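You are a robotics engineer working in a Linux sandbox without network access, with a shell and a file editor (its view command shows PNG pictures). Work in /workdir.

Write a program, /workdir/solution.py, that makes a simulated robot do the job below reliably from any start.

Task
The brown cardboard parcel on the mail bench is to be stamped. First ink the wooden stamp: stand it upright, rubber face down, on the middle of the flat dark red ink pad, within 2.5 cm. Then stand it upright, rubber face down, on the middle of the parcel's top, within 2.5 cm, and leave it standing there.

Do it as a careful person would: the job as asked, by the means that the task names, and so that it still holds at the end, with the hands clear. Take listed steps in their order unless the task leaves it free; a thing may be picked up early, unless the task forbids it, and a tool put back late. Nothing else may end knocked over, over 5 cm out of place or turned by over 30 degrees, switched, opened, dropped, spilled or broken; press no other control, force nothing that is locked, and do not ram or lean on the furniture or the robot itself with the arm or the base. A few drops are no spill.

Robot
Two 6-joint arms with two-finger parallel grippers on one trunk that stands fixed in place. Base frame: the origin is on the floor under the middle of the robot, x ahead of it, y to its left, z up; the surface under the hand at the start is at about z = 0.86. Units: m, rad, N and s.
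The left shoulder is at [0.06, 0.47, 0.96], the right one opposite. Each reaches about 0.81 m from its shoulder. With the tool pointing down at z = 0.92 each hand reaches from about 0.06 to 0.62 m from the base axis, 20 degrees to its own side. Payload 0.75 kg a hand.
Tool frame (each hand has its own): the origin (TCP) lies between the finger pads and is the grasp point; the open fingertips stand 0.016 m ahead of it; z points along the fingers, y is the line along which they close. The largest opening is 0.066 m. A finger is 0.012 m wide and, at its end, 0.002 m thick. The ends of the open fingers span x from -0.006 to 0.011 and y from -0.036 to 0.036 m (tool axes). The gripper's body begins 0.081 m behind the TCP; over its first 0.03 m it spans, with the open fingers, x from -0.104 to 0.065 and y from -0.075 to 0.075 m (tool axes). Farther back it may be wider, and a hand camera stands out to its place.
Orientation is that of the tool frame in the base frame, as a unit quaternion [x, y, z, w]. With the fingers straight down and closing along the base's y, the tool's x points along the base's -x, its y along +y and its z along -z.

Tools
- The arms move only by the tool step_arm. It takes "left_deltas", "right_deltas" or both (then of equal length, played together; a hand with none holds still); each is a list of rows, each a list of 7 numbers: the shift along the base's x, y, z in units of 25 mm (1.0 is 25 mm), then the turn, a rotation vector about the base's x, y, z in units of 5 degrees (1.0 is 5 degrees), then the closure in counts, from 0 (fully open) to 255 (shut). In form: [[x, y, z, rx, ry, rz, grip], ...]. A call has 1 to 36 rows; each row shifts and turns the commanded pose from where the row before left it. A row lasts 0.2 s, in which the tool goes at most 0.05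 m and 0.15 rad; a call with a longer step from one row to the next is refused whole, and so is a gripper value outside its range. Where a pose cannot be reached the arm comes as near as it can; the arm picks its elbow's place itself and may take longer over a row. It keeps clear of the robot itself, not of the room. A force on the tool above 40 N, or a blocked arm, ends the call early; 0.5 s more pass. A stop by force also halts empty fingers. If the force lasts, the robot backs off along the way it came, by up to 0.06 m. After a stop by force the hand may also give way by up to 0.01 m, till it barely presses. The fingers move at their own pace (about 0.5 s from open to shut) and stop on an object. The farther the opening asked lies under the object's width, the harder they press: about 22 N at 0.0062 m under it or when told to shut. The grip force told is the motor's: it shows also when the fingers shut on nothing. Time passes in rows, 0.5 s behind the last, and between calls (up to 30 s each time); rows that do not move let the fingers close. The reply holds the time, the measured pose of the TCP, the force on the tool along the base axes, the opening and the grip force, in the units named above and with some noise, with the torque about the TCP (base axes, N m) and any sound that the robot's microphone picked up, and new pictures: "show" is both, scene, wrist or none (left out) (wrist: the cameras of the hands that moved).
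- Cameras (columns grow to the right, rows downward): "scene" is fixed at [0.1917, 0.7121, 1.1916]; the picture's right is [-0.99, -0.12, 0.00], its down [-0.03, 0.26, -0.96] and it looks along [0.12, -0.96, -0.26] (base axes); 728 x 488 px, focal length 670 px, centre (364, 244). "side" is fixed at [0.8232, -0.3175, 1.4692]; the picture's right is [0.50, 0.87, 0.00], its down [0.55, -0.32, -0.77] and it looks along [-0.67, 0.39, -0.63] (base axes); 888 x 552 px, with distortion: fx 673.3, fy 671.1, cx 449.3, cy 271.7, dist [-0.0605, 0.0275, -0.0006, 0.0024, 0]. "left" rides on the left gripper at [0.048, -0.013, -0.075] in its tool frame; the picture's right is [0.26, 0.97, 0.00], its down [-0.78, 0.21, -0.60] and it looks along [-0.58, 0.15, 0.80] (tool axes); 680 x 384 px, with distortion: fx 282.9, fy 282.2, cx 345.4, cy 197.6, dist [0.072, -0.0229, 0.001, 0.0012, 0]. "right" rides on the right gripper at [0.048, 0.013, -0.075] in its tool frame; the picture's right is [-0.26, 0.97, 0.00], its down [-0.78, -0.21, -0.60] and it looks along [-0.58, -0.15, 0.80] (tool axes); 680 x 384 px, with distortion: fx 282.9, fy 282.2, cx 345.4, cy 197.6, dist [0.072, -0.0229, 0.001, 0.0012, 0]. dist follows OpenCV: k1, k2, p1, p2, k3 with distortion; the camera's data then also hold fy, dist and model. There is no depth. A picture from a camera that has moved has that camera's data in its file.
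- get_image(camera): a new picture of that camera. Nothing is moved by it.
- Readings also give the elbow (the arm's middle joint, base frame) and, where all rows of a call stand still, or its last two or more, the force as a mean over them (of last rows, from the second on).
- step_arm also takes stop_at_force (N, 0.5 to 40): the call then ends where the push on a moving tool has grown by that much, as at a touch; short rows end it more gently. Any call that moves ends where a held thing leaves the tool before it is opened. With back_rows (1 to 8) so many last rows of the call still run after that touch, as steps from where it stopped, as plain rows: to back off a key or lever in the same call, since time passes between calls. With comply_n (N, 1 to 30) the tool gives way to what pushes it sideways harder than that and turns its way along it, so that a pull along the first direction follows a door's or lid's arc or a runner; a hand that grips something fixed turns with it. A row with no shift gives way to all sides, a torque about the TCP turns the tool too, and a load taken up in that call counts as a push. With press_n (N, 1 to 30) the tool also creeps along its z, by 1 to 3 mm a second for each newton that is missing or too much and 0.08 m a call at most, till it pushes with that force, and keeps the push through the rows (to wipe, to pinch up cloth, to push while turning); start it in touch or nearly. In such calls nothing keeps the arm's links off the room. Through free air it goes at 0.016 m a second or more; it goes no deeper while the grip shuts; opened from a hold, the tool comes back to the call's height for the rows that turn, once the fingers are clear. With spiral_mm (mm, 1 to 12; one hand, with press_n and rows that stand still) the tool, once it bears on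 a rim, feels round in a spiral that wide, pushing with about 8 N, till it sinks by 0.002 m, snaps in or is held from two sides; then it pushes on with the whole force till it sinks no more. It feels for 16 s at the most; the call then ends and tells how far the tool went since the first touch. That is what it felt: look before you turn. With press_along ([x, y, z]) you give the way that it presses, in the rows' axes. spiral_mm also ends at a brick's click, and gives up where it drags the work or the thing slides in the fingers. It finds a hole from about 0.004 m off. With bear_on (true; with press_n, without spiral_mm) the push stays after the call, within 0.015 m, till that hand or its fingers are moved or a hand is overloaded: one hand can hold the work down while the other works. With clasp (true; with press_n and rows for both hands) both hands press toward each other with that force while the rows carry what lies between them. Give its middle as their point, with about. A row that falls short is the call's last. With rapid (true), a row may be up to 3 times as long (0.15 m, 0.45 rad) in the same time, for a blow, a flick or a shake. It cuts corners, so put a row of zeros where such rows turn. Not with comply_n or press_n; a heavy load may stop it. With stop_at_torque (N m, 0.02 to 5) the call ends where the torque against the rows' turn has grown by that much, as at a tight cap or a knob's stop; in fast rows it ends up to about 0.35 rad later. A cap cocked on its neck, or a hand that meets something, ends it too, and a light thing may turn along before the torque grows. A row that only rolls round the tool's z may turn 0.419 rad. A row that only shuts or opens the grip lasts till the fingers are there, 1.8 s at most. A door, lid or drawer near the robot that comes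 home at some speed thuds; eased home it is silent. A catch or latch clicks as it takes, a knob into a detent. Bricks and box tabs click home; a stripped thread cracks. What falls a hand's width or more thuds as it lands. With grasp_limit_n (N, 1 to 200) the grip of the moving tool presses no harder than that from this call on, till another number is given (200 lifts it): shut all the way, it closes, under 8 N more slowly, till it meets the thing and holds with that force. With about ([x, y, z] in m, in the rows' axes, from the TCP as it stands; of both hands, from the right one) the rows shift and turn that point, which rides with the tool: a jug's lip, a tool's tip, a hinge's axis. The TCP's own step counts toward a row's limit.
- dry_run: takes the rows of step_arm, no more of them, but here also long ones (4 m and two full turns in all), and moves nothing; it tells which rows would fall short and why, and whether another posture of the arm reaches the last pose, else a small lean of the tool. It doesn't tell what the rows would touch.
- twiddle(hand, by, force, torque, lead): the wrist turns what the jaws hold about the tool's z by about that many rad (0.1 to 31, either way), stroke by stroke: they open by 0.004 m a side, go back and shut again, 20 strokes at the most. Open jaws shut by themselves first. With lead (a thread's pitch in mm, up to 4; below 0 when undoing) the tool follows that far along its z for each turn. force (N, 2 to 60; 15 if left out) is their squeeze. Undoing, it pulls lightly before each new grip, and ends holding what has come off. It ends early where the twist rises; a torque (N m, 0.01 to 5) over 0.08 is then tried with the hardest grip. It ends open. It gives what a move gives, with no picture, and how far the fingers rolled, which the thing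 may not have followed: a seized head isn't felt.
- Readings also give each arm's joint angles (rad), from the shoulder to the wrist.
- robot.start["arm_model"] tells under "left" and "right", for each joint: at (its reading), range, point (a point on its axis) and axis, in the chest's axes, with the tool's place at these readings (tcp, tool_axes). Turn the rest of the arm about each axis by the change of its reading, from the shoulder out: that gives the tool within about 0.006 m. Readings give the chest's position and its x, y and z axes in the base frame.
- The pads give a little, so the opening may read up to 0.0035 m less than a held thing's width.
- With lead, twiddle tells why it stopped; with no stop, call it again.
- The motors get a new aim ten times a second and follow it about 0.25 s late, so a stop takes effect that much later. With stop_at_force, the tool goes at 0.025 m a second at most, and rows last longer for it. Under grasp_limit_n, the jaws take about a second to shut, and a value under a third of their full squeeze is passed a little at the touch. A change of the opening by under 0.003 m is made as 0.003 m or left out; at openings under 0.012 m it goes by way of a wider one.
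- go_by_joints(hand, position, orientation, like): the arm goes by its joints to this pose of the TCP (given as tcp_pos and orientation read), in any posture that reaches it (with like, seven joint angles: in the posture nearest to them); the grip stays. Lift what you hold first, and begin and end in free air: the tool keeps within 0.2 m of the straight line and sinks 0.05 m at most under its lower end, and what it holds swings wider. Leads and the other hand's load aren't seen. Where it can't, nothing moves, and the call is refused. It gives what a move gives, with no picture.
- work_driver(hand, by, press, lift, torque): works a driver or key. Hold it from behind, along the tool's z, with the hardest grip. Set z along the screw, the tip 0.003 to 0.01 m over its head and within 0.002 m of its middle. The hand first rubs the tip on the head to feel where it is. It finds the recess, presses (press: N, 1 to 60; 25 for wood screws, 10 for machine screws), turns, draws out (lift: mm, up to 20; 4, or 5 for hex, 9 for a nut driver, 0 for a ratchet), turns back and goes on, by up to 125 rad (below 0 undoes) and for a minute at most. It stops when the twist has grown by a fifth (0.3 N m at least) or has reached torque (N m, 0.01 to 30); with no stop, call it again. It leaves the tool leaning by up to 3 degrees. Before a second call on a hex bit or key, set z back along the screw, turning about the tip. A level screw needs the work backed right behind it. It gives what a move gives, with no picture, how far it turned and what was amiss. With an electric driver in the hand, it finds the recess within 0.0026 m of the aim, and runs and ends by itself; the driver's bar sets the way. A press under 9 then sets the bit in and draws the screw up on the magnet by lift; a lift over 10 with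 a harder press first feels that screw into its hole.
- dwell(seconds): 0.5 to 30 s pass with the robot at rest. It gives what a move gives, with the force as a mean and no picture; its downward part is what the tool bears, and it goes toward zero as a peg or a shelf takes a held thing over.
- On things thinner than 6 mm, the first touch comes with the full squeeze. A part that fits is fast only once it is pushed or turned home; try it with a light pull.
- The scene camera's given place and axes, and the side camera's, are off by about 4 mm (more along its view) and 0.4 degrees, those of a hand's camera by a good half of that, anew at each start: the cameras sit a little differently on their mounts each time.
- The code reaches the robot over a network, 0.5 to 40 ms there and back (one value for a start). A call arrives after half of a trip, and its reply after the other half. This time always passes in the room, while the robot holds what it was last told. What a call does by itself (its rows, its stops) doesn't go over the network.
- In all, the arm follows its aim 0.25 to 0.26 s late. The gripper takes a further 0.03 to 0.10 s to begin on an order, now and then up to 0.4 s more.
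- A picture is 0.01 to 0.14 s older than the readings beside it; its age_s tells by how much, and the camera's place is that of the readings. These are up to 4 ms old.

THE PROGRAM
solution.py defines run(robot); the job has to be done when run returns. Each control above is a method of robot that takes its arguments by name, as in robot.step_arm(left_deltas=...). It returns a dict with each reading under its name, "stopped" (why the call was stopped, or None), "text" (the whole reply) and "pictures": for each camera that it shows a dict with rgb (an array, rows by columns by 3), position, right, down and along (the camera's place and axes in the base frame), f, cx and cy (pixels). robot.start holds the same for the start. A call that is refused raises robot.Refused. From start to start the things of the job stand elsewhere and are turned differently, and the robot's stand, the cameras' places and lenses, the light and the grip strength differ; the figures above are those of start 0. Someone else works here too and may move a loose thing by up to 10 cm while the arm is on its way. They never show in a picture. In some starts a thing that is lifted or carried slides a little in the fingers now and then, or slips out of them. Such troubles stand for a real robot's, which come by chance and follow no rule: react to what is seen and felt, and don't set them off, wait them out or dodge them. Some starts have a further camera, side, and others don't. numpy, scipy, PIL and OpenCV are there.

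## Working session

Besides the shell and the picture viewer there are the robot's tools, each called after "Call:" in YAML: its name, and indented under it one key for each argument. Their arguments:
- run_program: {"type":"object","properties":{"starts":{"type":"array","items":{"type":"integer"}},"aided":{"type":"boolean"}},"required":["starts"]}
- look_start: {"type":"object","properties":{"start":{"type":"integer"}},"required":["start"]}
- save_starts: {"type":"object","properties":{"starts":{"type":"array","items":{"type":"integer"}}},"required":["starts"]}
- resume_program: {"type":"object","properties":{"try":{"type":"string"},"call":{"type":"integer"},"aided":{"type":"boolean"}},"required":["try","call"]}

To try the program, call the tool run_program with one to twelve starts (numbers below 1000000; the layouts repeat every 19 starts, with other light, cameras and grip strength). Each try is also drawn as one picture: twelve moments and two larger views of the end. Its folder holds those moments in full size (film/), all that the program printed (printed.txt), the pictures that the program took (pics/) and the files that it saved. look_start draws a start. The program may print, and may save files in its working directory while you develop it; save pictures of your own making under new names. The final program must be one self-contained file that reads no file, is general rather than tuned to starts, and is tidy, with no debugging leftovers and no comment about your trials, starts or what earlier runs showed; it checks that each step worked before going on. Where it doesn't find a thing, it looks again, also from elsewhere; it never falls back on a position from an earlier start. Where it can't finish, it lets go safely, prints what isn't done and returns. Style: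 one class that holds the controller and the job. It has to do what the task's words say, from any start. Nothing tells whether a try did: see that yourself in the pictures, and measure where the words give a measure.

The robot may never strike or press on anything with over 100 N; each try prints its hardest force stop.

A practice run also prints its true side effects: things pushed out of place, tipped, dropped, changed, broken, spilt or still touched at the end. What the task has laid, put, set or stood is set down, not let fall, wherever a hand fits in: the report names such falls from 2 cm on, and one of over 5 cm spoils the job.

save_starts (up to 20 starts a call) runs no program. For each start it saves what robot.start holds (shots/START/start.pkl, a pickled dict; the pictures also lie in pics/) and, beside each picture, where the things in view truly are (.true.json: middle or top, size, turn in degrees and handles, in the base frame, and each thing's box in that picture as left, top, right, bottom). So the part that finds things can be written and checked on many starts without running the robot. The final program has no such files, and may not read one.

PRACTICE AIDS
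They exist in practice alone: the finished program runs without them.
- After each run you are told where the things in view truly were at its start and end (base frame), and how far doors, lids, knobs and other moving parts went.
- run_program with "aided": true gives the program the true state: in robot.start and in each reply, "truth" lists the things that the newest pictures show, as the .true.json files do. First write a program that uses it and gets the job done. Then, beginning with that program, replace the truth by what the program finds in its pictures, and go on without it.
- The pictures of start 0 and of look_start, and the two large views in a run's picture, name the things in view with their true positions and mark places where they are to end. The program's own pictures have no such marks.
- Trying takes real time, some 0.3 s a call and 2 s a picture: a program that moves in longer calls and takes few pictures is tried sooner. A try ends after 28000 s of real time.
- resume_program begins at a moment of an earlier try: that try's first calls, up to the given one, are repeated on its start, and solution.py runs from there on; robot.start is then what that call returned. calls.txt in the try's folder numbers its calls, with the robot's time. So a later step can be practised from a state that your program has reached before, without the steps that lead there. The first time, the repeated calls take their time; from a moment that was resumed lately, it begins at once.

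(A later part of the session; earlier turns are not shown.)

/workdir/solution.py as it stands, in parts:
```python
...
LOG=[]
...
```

```bash
cd /workdir; ls -R runs | head -90; cut -c1-400 runs/002_start0/printed.txt; cat runs/002_start0/calls.txt | cut -c1-200
```

```text
runs:
002_start0

runs/002_start0:
calls.txt
film
film.png
log.pkl
pics
printed.txt
solution.py

runs/002_start0/film:
00_0s.png
01_3s.png
02_5s.png
03_8s.png
04_9s.png
05_12s.png
06_13s.png
07_15s.png
08_17s.png
09_21s.png
10_25s.png
11_25s.png

runs/002_start0/pics:
000_left.json
000_left.png
000_right.json
000_right.png
000_scene.json
000_scene.png
000_side.json
000_side.png
001_right.json
001_right.png
001_scene.json
001_scene.png
002_left.json
002_left.png
002_scene.json
002_scene.png
003_left.json
003_left.png
003_scene.json
003_scene.png
004_left.json
004_left.png
004_scene.json
004_scene.png
005_left.json
005_left.png
005_scene.json
005_scene.png
006_left.json
006_left.png
006_scene.json
006_scene.png
007_left.json
007_left.png
007_scene.json
007_scene.png
008_left.json
008_left.png
008_scene.json
008_scene.png
009_left.json
009_left.png
009_scene.json
009_scene.png
010_left.json
010_left.png
010_scene.json
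010_scene.png
011_left.json
011_left.png
011_scene.json
011_scene.png
012_left.json
012_left.png
012_scene.json
012_scene.png
013_side.json
013_side.png
[{'name': 'paid stamp', 'centre': [0.331, 0.174, 0.896], 'size': [0.06, 0.032, 0.072], 'yaw': -90.0, 'tilt': 0, 'foot_top_z': [0.86, 0.932]}, {'name': 'ink pad', 'centre': [0.467, 0.11, 0.866], 'size': [0.11, 0.08, 0.012], 'yaw': -77.0, 'tilt': 0, 'foot_top_z': [0.86, 0.872]}, {'name': 'parcel', 'centre': [0.381, -0.154, 0.895], 'size': [0.16, 0.11, 0.07], 'yaw': 5.0, 'tilt': 0, 'foot_top_z': [0.8
right cmd [ 0.25 -0.35  1.1 ] err mm [-0.5  1.1  4.3] rot [ 0.3  0.2 -0.3] F [8.0, 6.1, 4.4] open 0.0659 0.0 None 3.4
clock: 3.4
left_tcp_pos: [0.261, 0.127, 1.083]
left_orientation: [0.001, 1.0, 0.004, -0.003]
left_force: [1.8, -2.0, 1.2]
left_mean force: [1.32, -2.13, 2.22]
left_moment: [0.07, 0.06, 0.03]
left_opening: 0.0659
left_grip_force: 0.2
left_joint angles: [1.04, 0.143, 0.0, 1.314, 0.002, 1.696, 1.037]
left_elbow: [0.1118, 0.3819, 1.2481]
right_tcp_pos: [0.2495, -0.3489, 1.1043]
right_orientation: [0.003, 1.0, 0.003, -0.002]
right_force: [8.0, 6.1, 4.4]
right_mean force: [7.99, 6.49, 5.48]
right_moment: [0.01, -0.24, -0.06]
right_opening: 0.0659
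right_grip_force: 0.0
right_joint angles: [0.56, -0.433, 0.0, 1.847, 0.009, 1.728, 0.567]
right_elbow: [-0.0011, -0.508, 1.2573]
right joints allow a turn about the tool's z of: [2.443, -3.491]
chest position: [0.0002, -0.0001, 0.9602]
chest axes: [[1.0, 0.0, 0.0], [0.0, 1.0, 0.0], [0.0, 0.0, 1.0]]
dict_keys(['stopped', 'text', 'clock', 'left_tcp_pos', 'left_orientation', 'left_force', 'left_mean force', 'left_moment', 'left_opening', 'left_grip_force', 'left_joint angles', 'left_elbow', 'right_tcp_pos', 'right_orientation', 'right_force', 'right_mean force', 'right_moment', 'right_opening', 'right_grip_force', 'right_joint angles', 'right_elbow', "right joints allow a turn about the tool's 
left cmd [0.3  0.17 1.05] err mm [ 2.6 -1.  -5.9] rot [1.  0.9 0.2] F [11.6, -15.3, 6.4] open 0.0659 0.1 None 4.9
left cmd [0.3  0.17 1.05] err mm [ 2.5 -0.8 -6. ] rot [1.  0.9 0.2] F [9.3, -13.6, 5.9] open 0.0659 0.0 None 6.1
left cmd [0.33 0.17 1.  ] err mm [0.5 1.6 6.8] rot [-0.6 -0.2  0.1] F [2.0, -3.4, 7.3] open 0.0659 0.1 None 7.6
left cmd [0.33 0.17 0.97] err mm [0.3 1.6 6.5] rot [-0.6 -0.2  0.1] F [2.7, -2.6, 7.5] open 0.0659 0.1 None 9.0
left cmd [0.33 0.17 1.  ] err mm [-1.9  2.1 -2.9] rot [0.3 1.4 0.3] F [-4.5, 5.3, -6.4] open 0.0659 0.1 None 11.5
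left cmd [0.33 0.17 1.  ] err mm [ 0.1  0.6 -4.4] rot [ 0.7  1.6 -0.2] F [10.9, -11.2, 3.5] open 0.0659 0.1 None 13.2
left cmd [0.33 0.17 1.  ] err mm [ 0.1  0.9 -3.1] rot [ 0.6  1.4 -0.7] F [10.0, -9.2, 1.3] open 0.0659 0.1 None 15.0
left cmd [0.35 0.   1.03] err mm [ 2.1  3.6 -2.8] rot [-0.2  0.9 -0.1] F [-10.3, 16.1, -5.6] open 0.0659 0.1 None 17.3
left cmd [ 0.38 -0.1   1.03] err mm [-0.9  5.  -5.2] rot [ 0.8  0.9 -0.6] F [-10.0, 20.6, -4.2] open 0.0659 0.0 None 19.3
left cmd [ 0.38  -0.154  1.   ] err mm [-0.1  4.9 -8.4] rot [ 0.7  0.9 -0.5] F [-11.8, 21.8, -2.4] open 0.0659 0.1 None 20.8
left cmd [0.33 0.17 1.05] err mm [ 2.2 -2.2 -6. ] rot [ 0.2  0.5 -0.3] F [11.5, -14.4, 4.2] open 0.0659 0.2 None 24.6
dict_keys(['stopped', 'text', 'taken', 'truth', 'pictures']) taken
{'stopped': None, 'text': 'left hand would fall short: row 1 (row 1: the arm is stretched; short by 0.58 m and 0.0 rad; no clear posture reaches the last pose from here)', 'left hand would fall short': 'row 1 (row 1: the arm is stretched; short by 0.58 m and 0.0 rad; no clear posture reaches the last pose from here)', 'truth': [{'name': 'paid stamp', 'centre': [0.331, 0.174, 0.896], 'size': [0.06,
1 3.4 s step_arm
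2 4.9 s step_arm
3 6.1 s step_arm
4 7.6 s step_arm
5 9.0 s step_arm
6 11.5 s step_arm
7 13.2 s step_arm
8 15.0 s step_arm
9 17.3 s step_arm
10 19.3 s step_arm
11 20.8 s step_arm
12 24.6 s step_arm
13 24.6 s get_image
14 24.7 s dry_run
```

View /workdir/runs/002_start0/film.png

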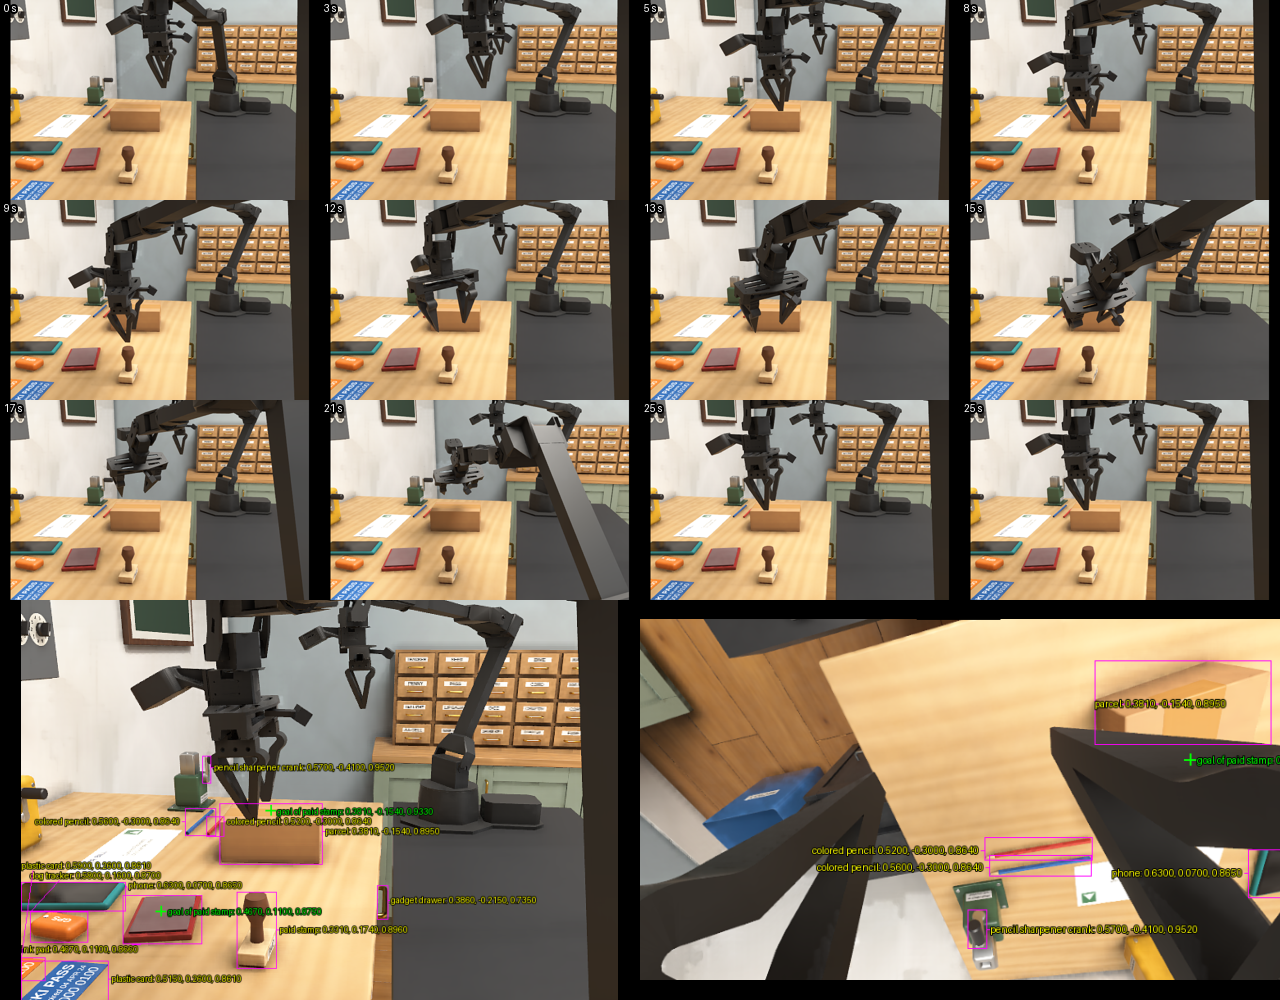

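```bash
cd /workdir; cat > dev.py <<'E'
import numpy as np, cv2, pickle
from scipy.spatial.transform import Rotation as Ro
def camK(p):
    K=np.array([[p['f'],0,p['cx']],[0,p.get('fy',p['f']),p['cy']],[0,0,1.]])
    return K,np.array(p.get('dist',np.zeros(5)),float)
def camR(p):
    M=np.array([p['right'],p['down'],p['along']]); u,_,vt=np.linalg.svd(M); return u@vt
def proj(p,X):
    K,d=camK(p); Y=(np.atleast_2d(X)-p['position'])@camR(p).T
    uv=cv2.projectPoints(Y,np.zeros(3),np.zeros(3),K,d)[0][:,0]
    uv[(Y[:,2]<0.01)|(np.hypot(Y[:,0],Y[:,1])>1.7*Y[:,2])]=np.nan
    return uv
def boxedges(c,size,yaw,n=10):
    R=Ro.from_euler('z',yaw,degrees=True).as_matrix()
    V=np.array([[i,j,k] for i in(-1,1) for j in(-1,1) for k in(-1,1)])
    E=[]
    for a in range(8):
        for b in range(a+1,8):
            if np.abs(V[a]-V[b]).sum()==2:
                E.append(np.linspace(V[a],V[b],n)*np.array(size)/2@R.T+c)
    return E
def draw(p,truth,scale=1):
    im=cv2.resize(p['rgb'][...,::-1],None,fx=scale,fy=scale,interpolation=cv2.INTER_CUBIC).copy()
    for t in truth:
        if t['name'] in('paid stamp','ink pad','parcel'):
            for e in boxedges(np.array(t['centre']),t['size'],t['yaw']):
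                uv=proj(p,e); uv=uv[~np.isnan(uv[:,0])]
                if len(uv)>1: cv2.polylines(im,[np.int32(uv*scale*8)],False,(0,255,0),1,cv2.LINE_AA,3)
    return im
def sheet(ims,n=3):
    h=max(i.shape[0] for i in ims);w=max(i.shape[1] for i in ims)
    ims=[cv2.copyMakeBorder(i,0,h-i.shape[0],0,w-i.shape[1],0) for i in ims]
    while len(ims)%n: ims.append(np.zeros_like(ims[0]))
    return np.vstack([np.hstack(ims[i:i+n]) for i in range(0,len(ims),n)])
E
python3 -c "
from dev import *
L=pickle.load(open('runs/002_start0/log.pkl','rb'))
T=L[0][1]['truth']
ims=[draw(L[0][1]['pictures']['left'],T),draw(L[0][1]['pictures']['right'],T)]
for l in L[2:]:
    ims.append(draw(l[4]['pictures']['left'],T))
del ims[3]
cv2.imwrite('tmp/o.png',sheet(ims))
"
```

```text
(no output)
```

View /workdir/tmp/o.png

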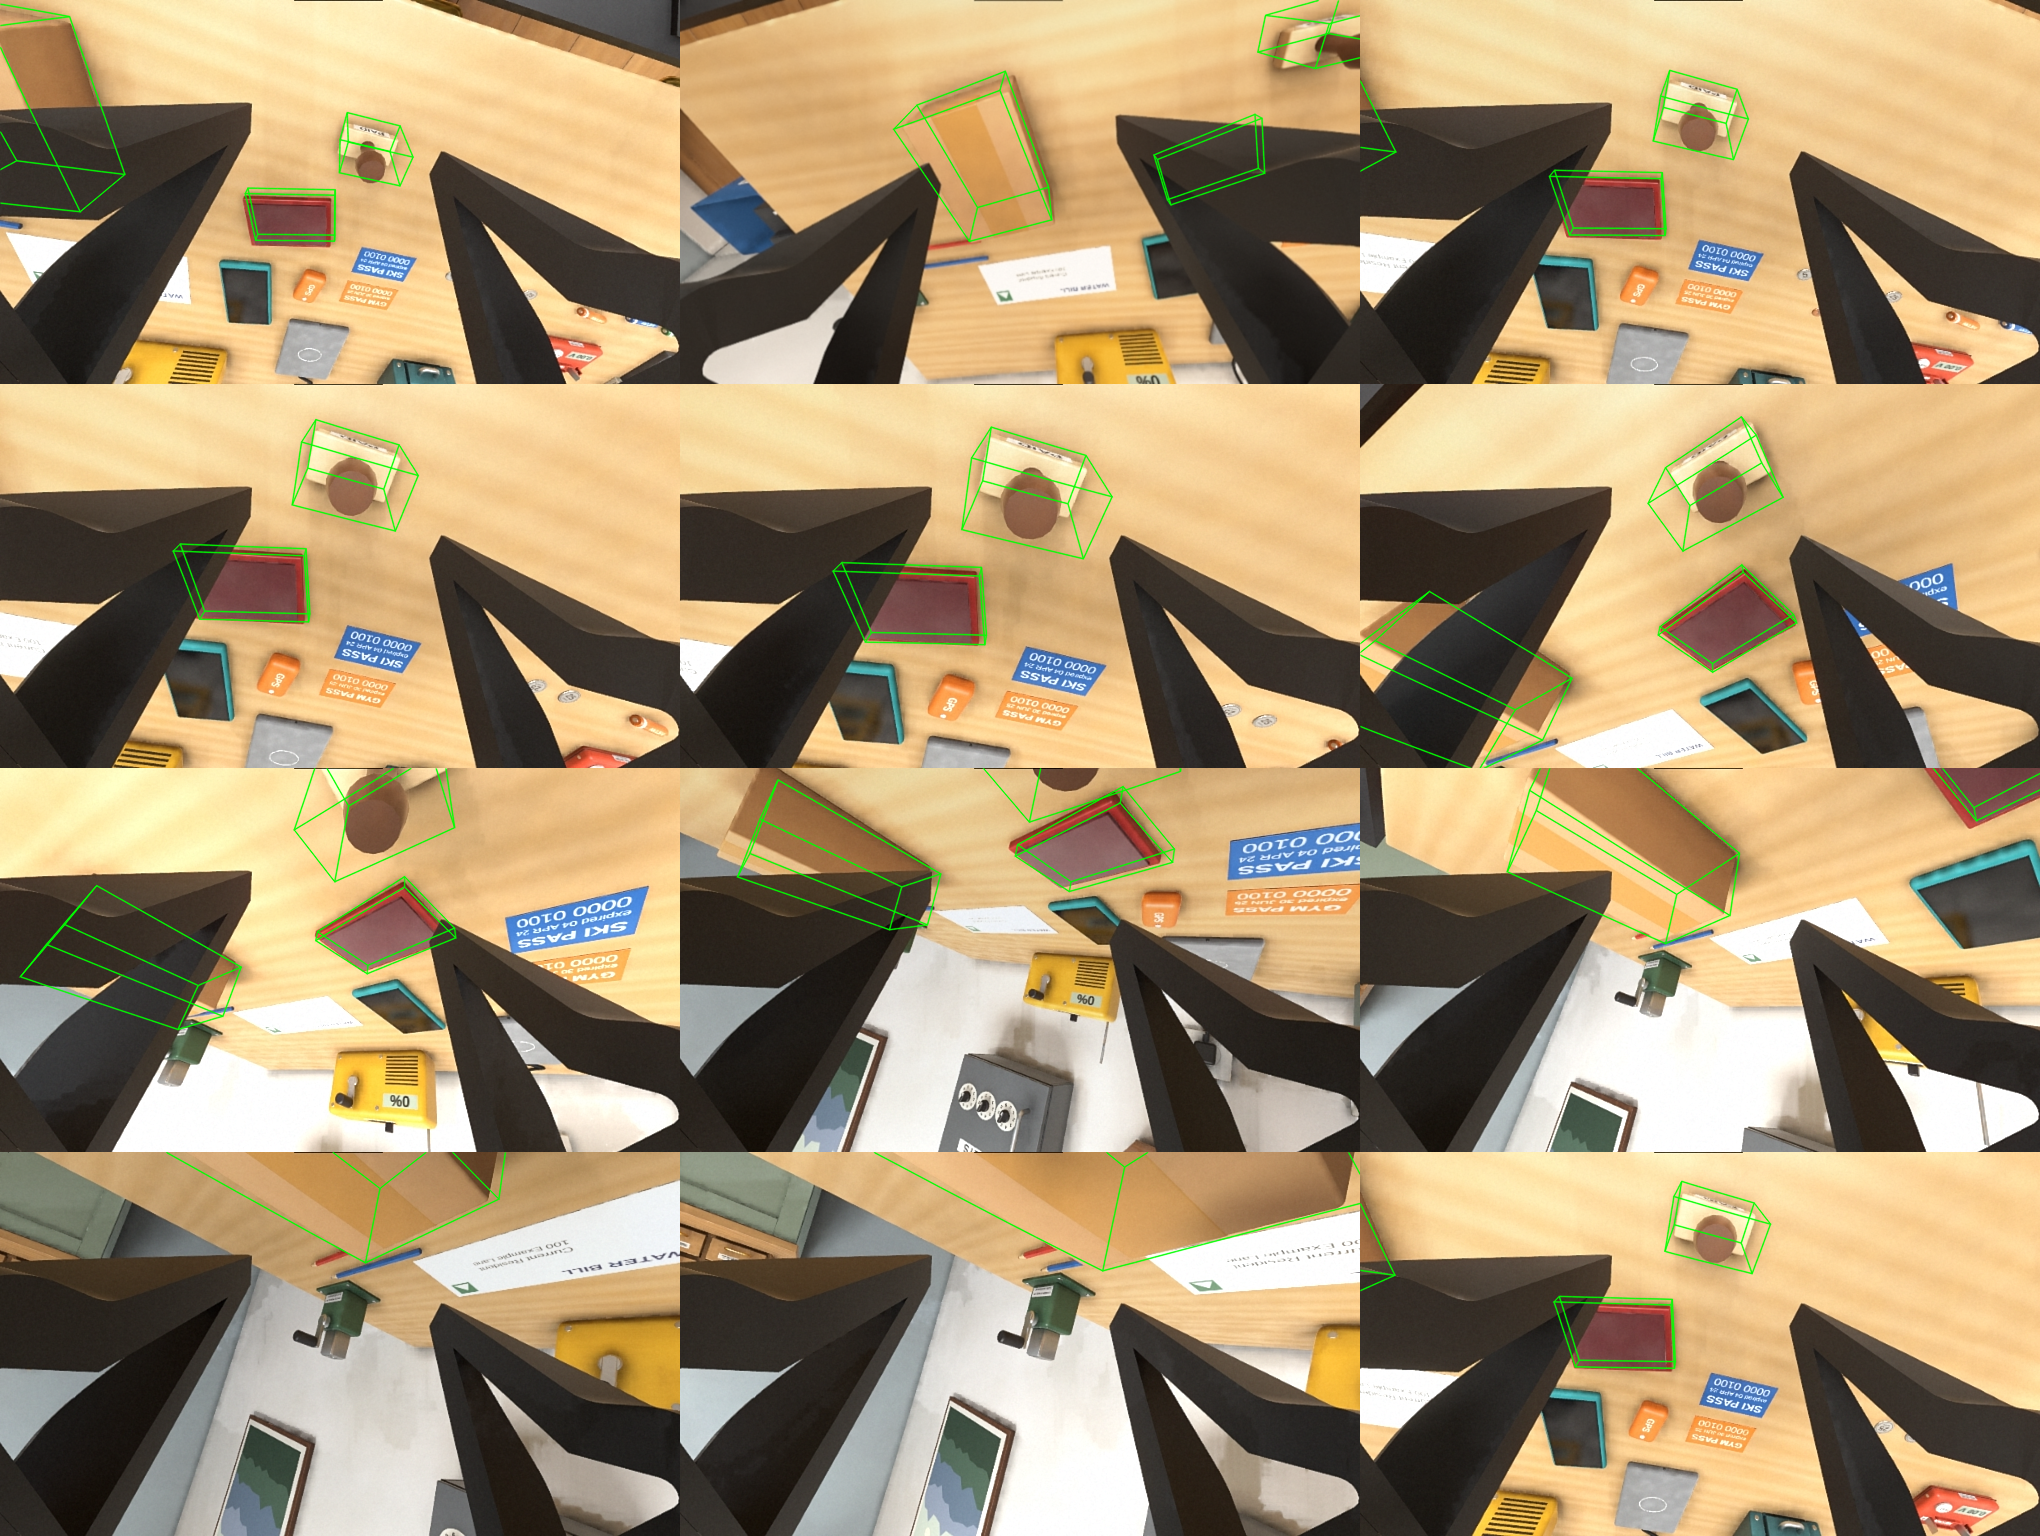

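```bash
cd /workdir; cat >> dev.py <<'E'
import json,glob
def shot(s):
    d=pickle.load(open(f'shots/{s}/start.pkl','rb')); th={}
    for f in glob.glob(f'shots/{s}/pics/*.true.json'):
        for t in json.load(open(f))['things']: th.setdefault(t['name'],t)
    return d,list(th.values())
E
python3 -c "
from dev import *
ims=[]
for s in range(1,13):
    d,T=shot(s); ims.append(draw(d['pictures']['right'],T))
cv2.imwrite('tmp/o.png',sheet(ims))
"
```

```text
(no output)
```

View /workdir/tmp/o.png

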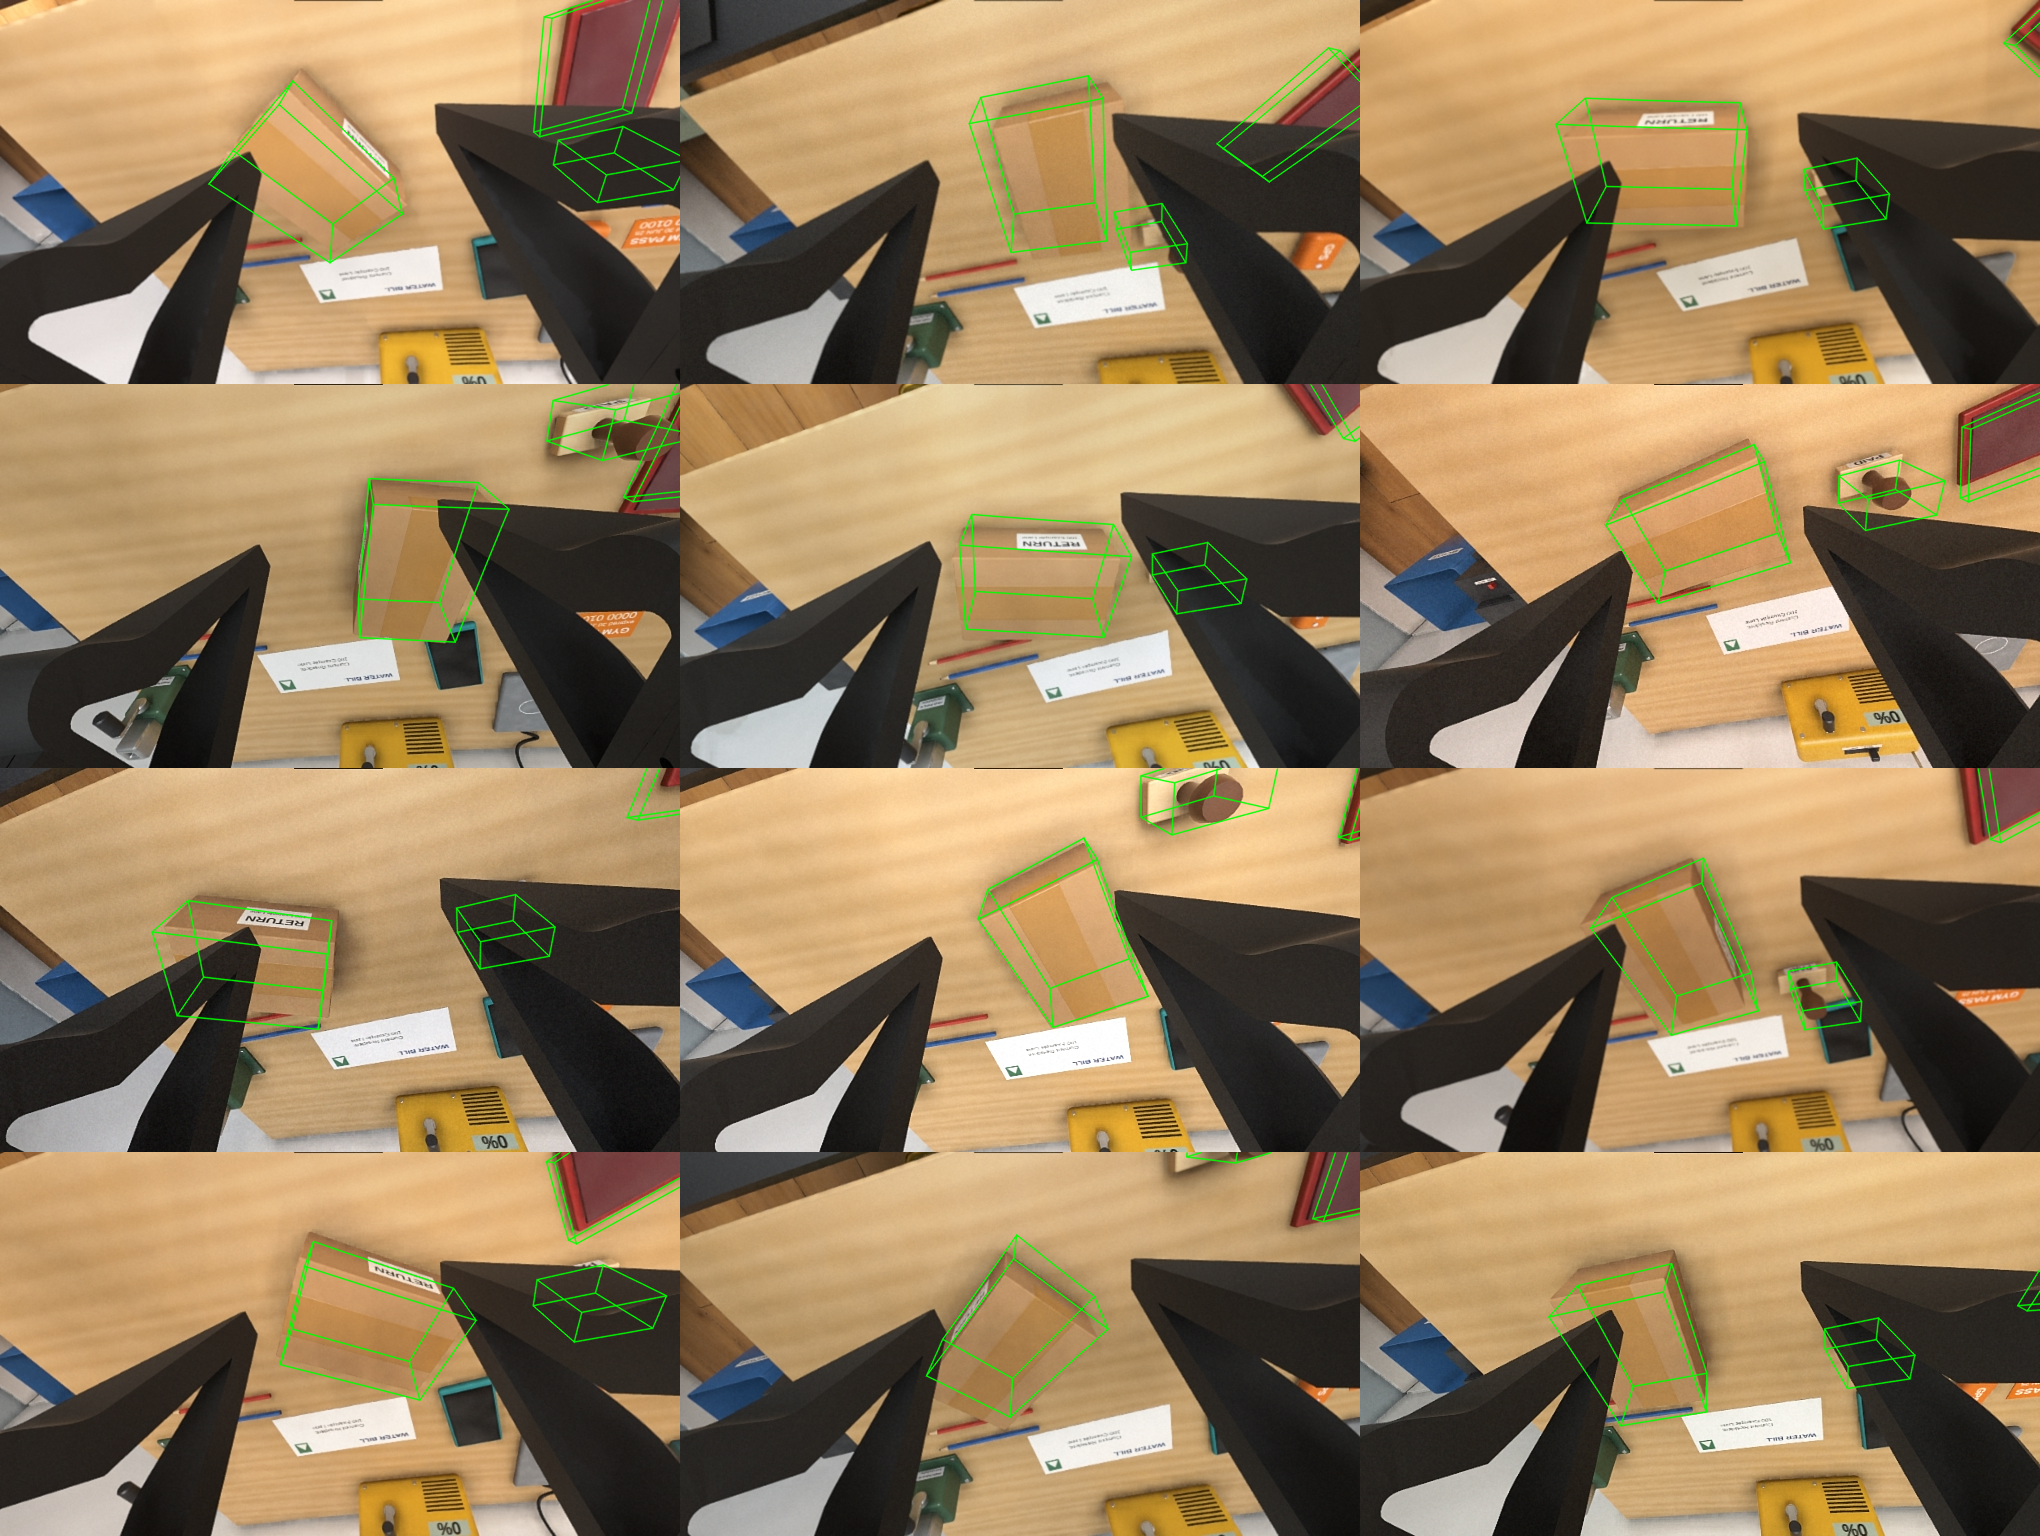

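```bash
cd /workdir; cat > exp_base.py <<'E'
import pickle, numpy as np
from scipy.spatial.transform import Rotation as Ro
SH={'left':np.array([0.06,0.47]),'right':np.array([0.06,-0.47])}
def pose(r,h): return np.array(r[h+'_tcp_pos']), Ro.from_quat(r[h+'_orientation'])
def tilted(az,t): return Ro.from_euler('z',az)*Ro.from_euler('y',np.pi-t)
def radial(h,p): d=np.array(p[:2])-SH[h]; return np.arctan2(d[1],d[0])
class X:
    def __init__(s,robot):
        s.robot=robot; s.r=robot.start; s.LOG=[('start',robot.start)]
        s.cmd={h:pose(robot.start,h) for h in SH}; s.grip={h:0 for h in SH}; s.T={}; s.tr(robot.start)
    def tr(s,r):
        for t in r.get('truth',[]): s.T[t['name']]=t
    def look(s):
        for c in ('side',):
            r=s.robot.get_image(camera=c); s.tr(r); s.LOG.append(('img',r))
        t=s.T['paid stamp']; print('      stamp',t['centre'],t['yaw'],t['tilt'],t['foot_top_z'],'pad',s.T['ink pad']['centre'],'parcel',s.T['parcel']['centre'])
    def go(s,h,p,t,grip=None,show='none',hold=2,v=0.025,tag='',az=None,**k):
        if grip is not None: s.grip[h]=grip
        p=np.array(p,float); p0,R0=s.cmd[h]; R=tilted(radial(h,p) if az is None else az,t)
        d=p-p0; w=(R*R0.inv()).as_rotvec()
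        n=int(max(1,np.ceil(np.linalg.norm(d)/v),np.ceil(np.linalg.norm(w)/0.1)))
        off0=R0*tilted(radial(h,p0),0).inv(); 
        A0=tilted(radial(h,p0),0).inv()*R0; A1=tilted(radial(h,p),0).inv()*R; dA=(A0.inv()*A1).as_rotvec()
        rows=[];Rp=R0
        for i in range(1,n+1):
            Ri=tilted(radial(h,p0+d*i/n),0)*A0*Ro.from_rotvec(dA*i/n)
            rows.append(list(d/n/0.025)+list(np.degrees((Ri*Rp.inv()).as_rotvec())/5)+[s.grip[h]]); Rp=Ri
        rows+=[[0]*6+[s.grip[h]]]*hold
        r=s.robot.step_arm(**{h+'_deltas':rows},show=show,**k)
        s.cmd[h]=(p,R); s.r=r; s.tr(r)
        q,Q=pose(r,h)
        print(tag,h,'cmd',np.round(p,4),'err mm',np.round((q-p)*1000,1),'rot',np.round(np.degrees((Q*R.inv()).as_rotvec()),1),'F',r.get(h+'_mean force',r[h+'_force']),'open',r[h+'_opening'],r[h+'_grip_force'],r['stopped'],r['clock'],r[h+'_joint angles'])
        if r['stopped']: print(r['text']); s.cmd[h]=(q,Q)
        s.LOG.append(('go',h,p,R.as_quat(),r,tag))
        return r
    def to(s,h,p,t,**k):
        s.go(h,p,t,**{**k,'show':'none'})
        e=np.array(p)-pose(s.r,h)[0]
        return s.go(h,s.cmd[h][0]+e,t,**k)
    def save(s): pickle.dump(s.LOG,open('log.pkl','wb'))
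E
cat exp_base.py - > solution.py <<'E'
def run(robot):
    x=X(robot); h='left'
    x.go('right',[0.22,-0.40,1.1],0)
    for t,zg in [(0,0.058),(0.8,0.058),(0.8,0.03),(1.1,0.058),(1.1,0.03),(0,0.045)]:
        print('=== tilt',t,zg)
        x.look(); c=np.array(x.T['paid stamp']['centre'])
        if x.T['paid stamp']['tilt']>10: break
        g=np.array([c[0],c[1],0.86+zg]); ax=tilted(radial(h,g),t).apply([0,0,1])
        x.go(h,g-ax*0.06+[0,0,0.06],t)
        x.go(h,g-ax*0.06,t,show='both',tag='pre')
        x.to(h,g,t,v=0.012,show='both',tag='at')
        x.go(h,x.cmd[h][0],t,grip=255,hold=4,show='both',tag='shut'); x.look()
        p=x.cmd[h][0].copy()
        x.go(h,p+[0,0,0.05],t,show='both',tag='lift'); x.look()
        x.go(h,p+[0,0,0.008],t,show='none',tag='down'); x.look()
        for k in range(4):
            x.go(h,x.cmd[h][0]-[0,0,0.005],t,show='none',tag='down'); x.look()
        x.go(h,x.cmd[h][0]+[0,0,0.008],t,show='none',tag='ease'); x.look()
        x.go(h,x.cmd[h][0],t,grip=0,hold=4,show='both',tag='open'); x.look()
        x.go(h,x.cmd[h][0]-ax*0.06+[0,0,0.03],t)
    x.save()
E
```

```text
(no output)
```

Call:
run_program:
  starts: [0]
  aided: true

```text
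start 0: the program ran to its end; ended at 131 s after 145 calls; force stops 1, the hardest at 40 N; side effects: none; picture: runs/003_start0/film.png
truly, at the start (base frame, m): paid stamp middle [0.331, 0.174, 0.896], turned -90.0 degrees; ink pad middle [0.467, 0.11, 0.866], turned -77.0 degrees; parcel middle [0.381, -0.154, 0.895], turned 5.0 degrees; plastic card middle [0.515, 0.26, 0.861], turned -90.0 degrees; stationery drawer middle [0.386, 0.195, 0.735], slid to 0.0 (shut 0.0, open 0.336); dog tracker middle [0.58, 0.16, 0.87], turned -10.0 degrees; colored pencil middle [0.52, -0.3, 0.864], turned -90.0 degrees; gadget drawer middle [0.386, -0.215, 0.735], slid to 0.0 (shut 0.0, open 0.336); nickel coin middle [0.509, 0.37, 0.861], turned 123.0 degrees; plastic card middle [0.59, 0.26, 0.861], turned -91.0 degrees; colored pencil middle [0.56, -0.3, 0.864], turned -90.0 degrees; letter middle [0.63, -0.13, 0.861], turned -88.0 degrees; phone middle [0.63, 0.07, 0.865], turned -82.0 degrees; dime coin middle [0.51, 0.426, 0.861], turned 68.0 degrees
truly, at the end (base frame, m): paid stamp middle [0.374, 0.162, 0.896], turned -42.0 degrees; ink pad middle [0.435, 0.06, 0.866], turned -77.0 degrees; parcel middle [0.381, -0.154, 0.895], turned 5.0 degrees; plastic card middle [0.515, 0.26, 0.861], turned -90.0 degrees; dog tracker middle [0.58, 0.16, 0.87], turned -10.0 degrees; stationery drawer middle [0.386, 0.195, 0.735], slid to 0.0 (shut 0.0, open 0.336); plastic card middle [0.59, 0.26, 0.861], turned -91.0 degrees; nickel coin middle [0.509, 0.37, 0.861], turned 123.0 degrees; phone middle [0.63, 0.07, 0.865], turned -82.0 degrees; dime coin middle [0.51, 0.426, 0.861], turned 68.0 degrees; quarter coin middle [0.512, 0.459, 0.861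], turned -90.0 degrees; penny coin middle [0.577, 0.426, 0.861], turned 119.0 degrees; quarter coin middle [0.574, 0.464, 0.861], turned 1.0 degrees; pencil sharpener crank middle [0.57, -0.41, 0.952], turned to 0.0 degrees (shut 0.0, open 360.0); quarter coin middle [0.515, 0.507, 0.861], turned 67.0 degrees; colored pencil middle [0.52, -0.3, 0.864], turned -90.0 degrees
truly, parts that move: stationery drawer slides from 0 (shut) to 336 (open) mm: 0 at the start, 0 to 0 on the way, 0 at the end; gadget drawer slides from 0 (shut) to 336 (open) mm: 0 at the start, 0 to 0 on the way, 0 at the end; pencil sharpener crank turns from 0 (shut) to 360 (open) degrees: 0 at the start, 0 to 0 on the way, 0 at the end
 [0.3754 0.1626 0.9482] err mm [ -1.8   1.1 -15.4] rot [1.4 1.4 0.2] F [-1.54, 1.31, -9.46] open 0.0224 21.8 None 120.4 [0.775, 0.351, 0.0, 1.52, -0.002, 1.306, 0.005]
      stamp [0.373, 0.164, 0.925] -42.0 3 [0.888, 0.963] pad [0.435, 0.06, 0.866] parcel [0.381, -0.154, 0.895]
down left cmd [0.3754 0.1626 0.9062] err mm [ 0.2 -1.2  5.2] rot [-0.3 -0.4  0.2] F [3.33, -2.43, 5.71] open 0.0224 21.9 None 121.8 [0.775, 0.356, 0.0, 1.587, -0.003, 1.19, 0.007]
      stamp [0.376, 0.162, 0.904] -42.0 1 [0.867, 0.94] pad [0.435, 0.06, 0.866] parcel [0.381, -0.154, 0.895]
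down left cmd [0.3754 0.1626 0.9012] err mm [ 0.3 -1.3  5.9] rot [-0.3 -0.4  0.2] F [3.11, -2.31, 6.34] open 0.0224 22.6 None 123.0 [0.775, 0.363, 0.0, 1.593, -0.003, 1.178, 0.007]
      stamp [0.376, 0.162, 0.899] -42.0 1 [0.863, 0.936] pad [0.435, 0.06, 0.866] parcel [0.381, -0.154, 0.895]
down left cmd [0.3754 0.1626 0.8962] err mm [ 0.1 -2.8  7.3] rot [-0.4 -0.6  0.1] F [4.15, -3.81, 10.66] open 0.0224 22.0 None 124.2 [0.778, 0.368, 0.0, 1.599, -0.003, 1.164, 0.007]
      stamp [0.376, 0.161, 0.896] -41.0 0 [0.86, 0.932] pad [0.435, 0.06, 0.866] parcel [0.381, -0.154, 0.895]
down left cmd [0.3754 0.1626 0.8912] err mm [ 0.8 -3.7 10.9] rot [-0.6 -1.   0.1] F [4.66, -4.14, 13.37] open 0.0218 22.6 None 125.3 [0.778, 0.368, 0.0, 1.604, -0.003, 1.152, 0.007]
      stamp [0.376, 0.161, 0.896] -41.0 0 [0.86, 0.932] pad [0.435, 0.06, 0.866] parcel [0.381, -0.154, 0.895]
down left cmd [0.3754 0.1626 0.8862] err mm [ 1.4 -4.3 13.9] rot [-1.  -1.2  0.2] F [2.57, -1.9, 14.85] open 0.0208 22.3 None 126.5 [0.778, 0.368, 0.0, 1.609, -0.003, 1.138, 0.009]
      stamp [0.376, 0.161, 0.896] -42.0 0 [0.86, 0.932] pad [0.435, 0.06, 0.866] parcel [0.381, -0.154, 0.895]
ease left cmd [0.3754 0.1626 0.8942] err mm [-0.4 -3.   5.9] rot [-0.5 -0.8  0.2] F [-6.01, 6.64, 1.64] open 0.0208 22.1 None 127.7 [0.778, 0.368, 0.0, 1.609, -0.003, 1.148, 0.01]
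      stamp [0.374, 0.162, 0.896] -42.0 0 [0.86, 0.932] pad [0.435, 0.06, 0.866] parcel [0.381, -0.154, 0.895]
open left cmd [0.3754 0.1626 0.8942] err mm [-1.2 -2.   4. ] rot [-0.  -0.4  0.2] F [-6.86, 7.01, 0.41] open 0.0659 0.1 None 129.6 [0.778, 0.374, 0.0, 1.607, -0.003, 1.155, 0.01]
      stamp [0.374, 0.162, 0.896] -42.0 0 [0.86, 0.932] pad [0.435, 0.06, 0.866] parcel [0.381, -0.154, 0.895]
 left cmd [0.3754 0.1626 0.9842] err mm [  0.1  -2.2 -13.7] rot [1.5 1.4 0.2] F [-1.72, 0.93, -8.73] open 0.0659 0.1 None 131.4 [0.778, 0.332, 0.0, 1.419, -0.003, 1.428, 0.009]
```

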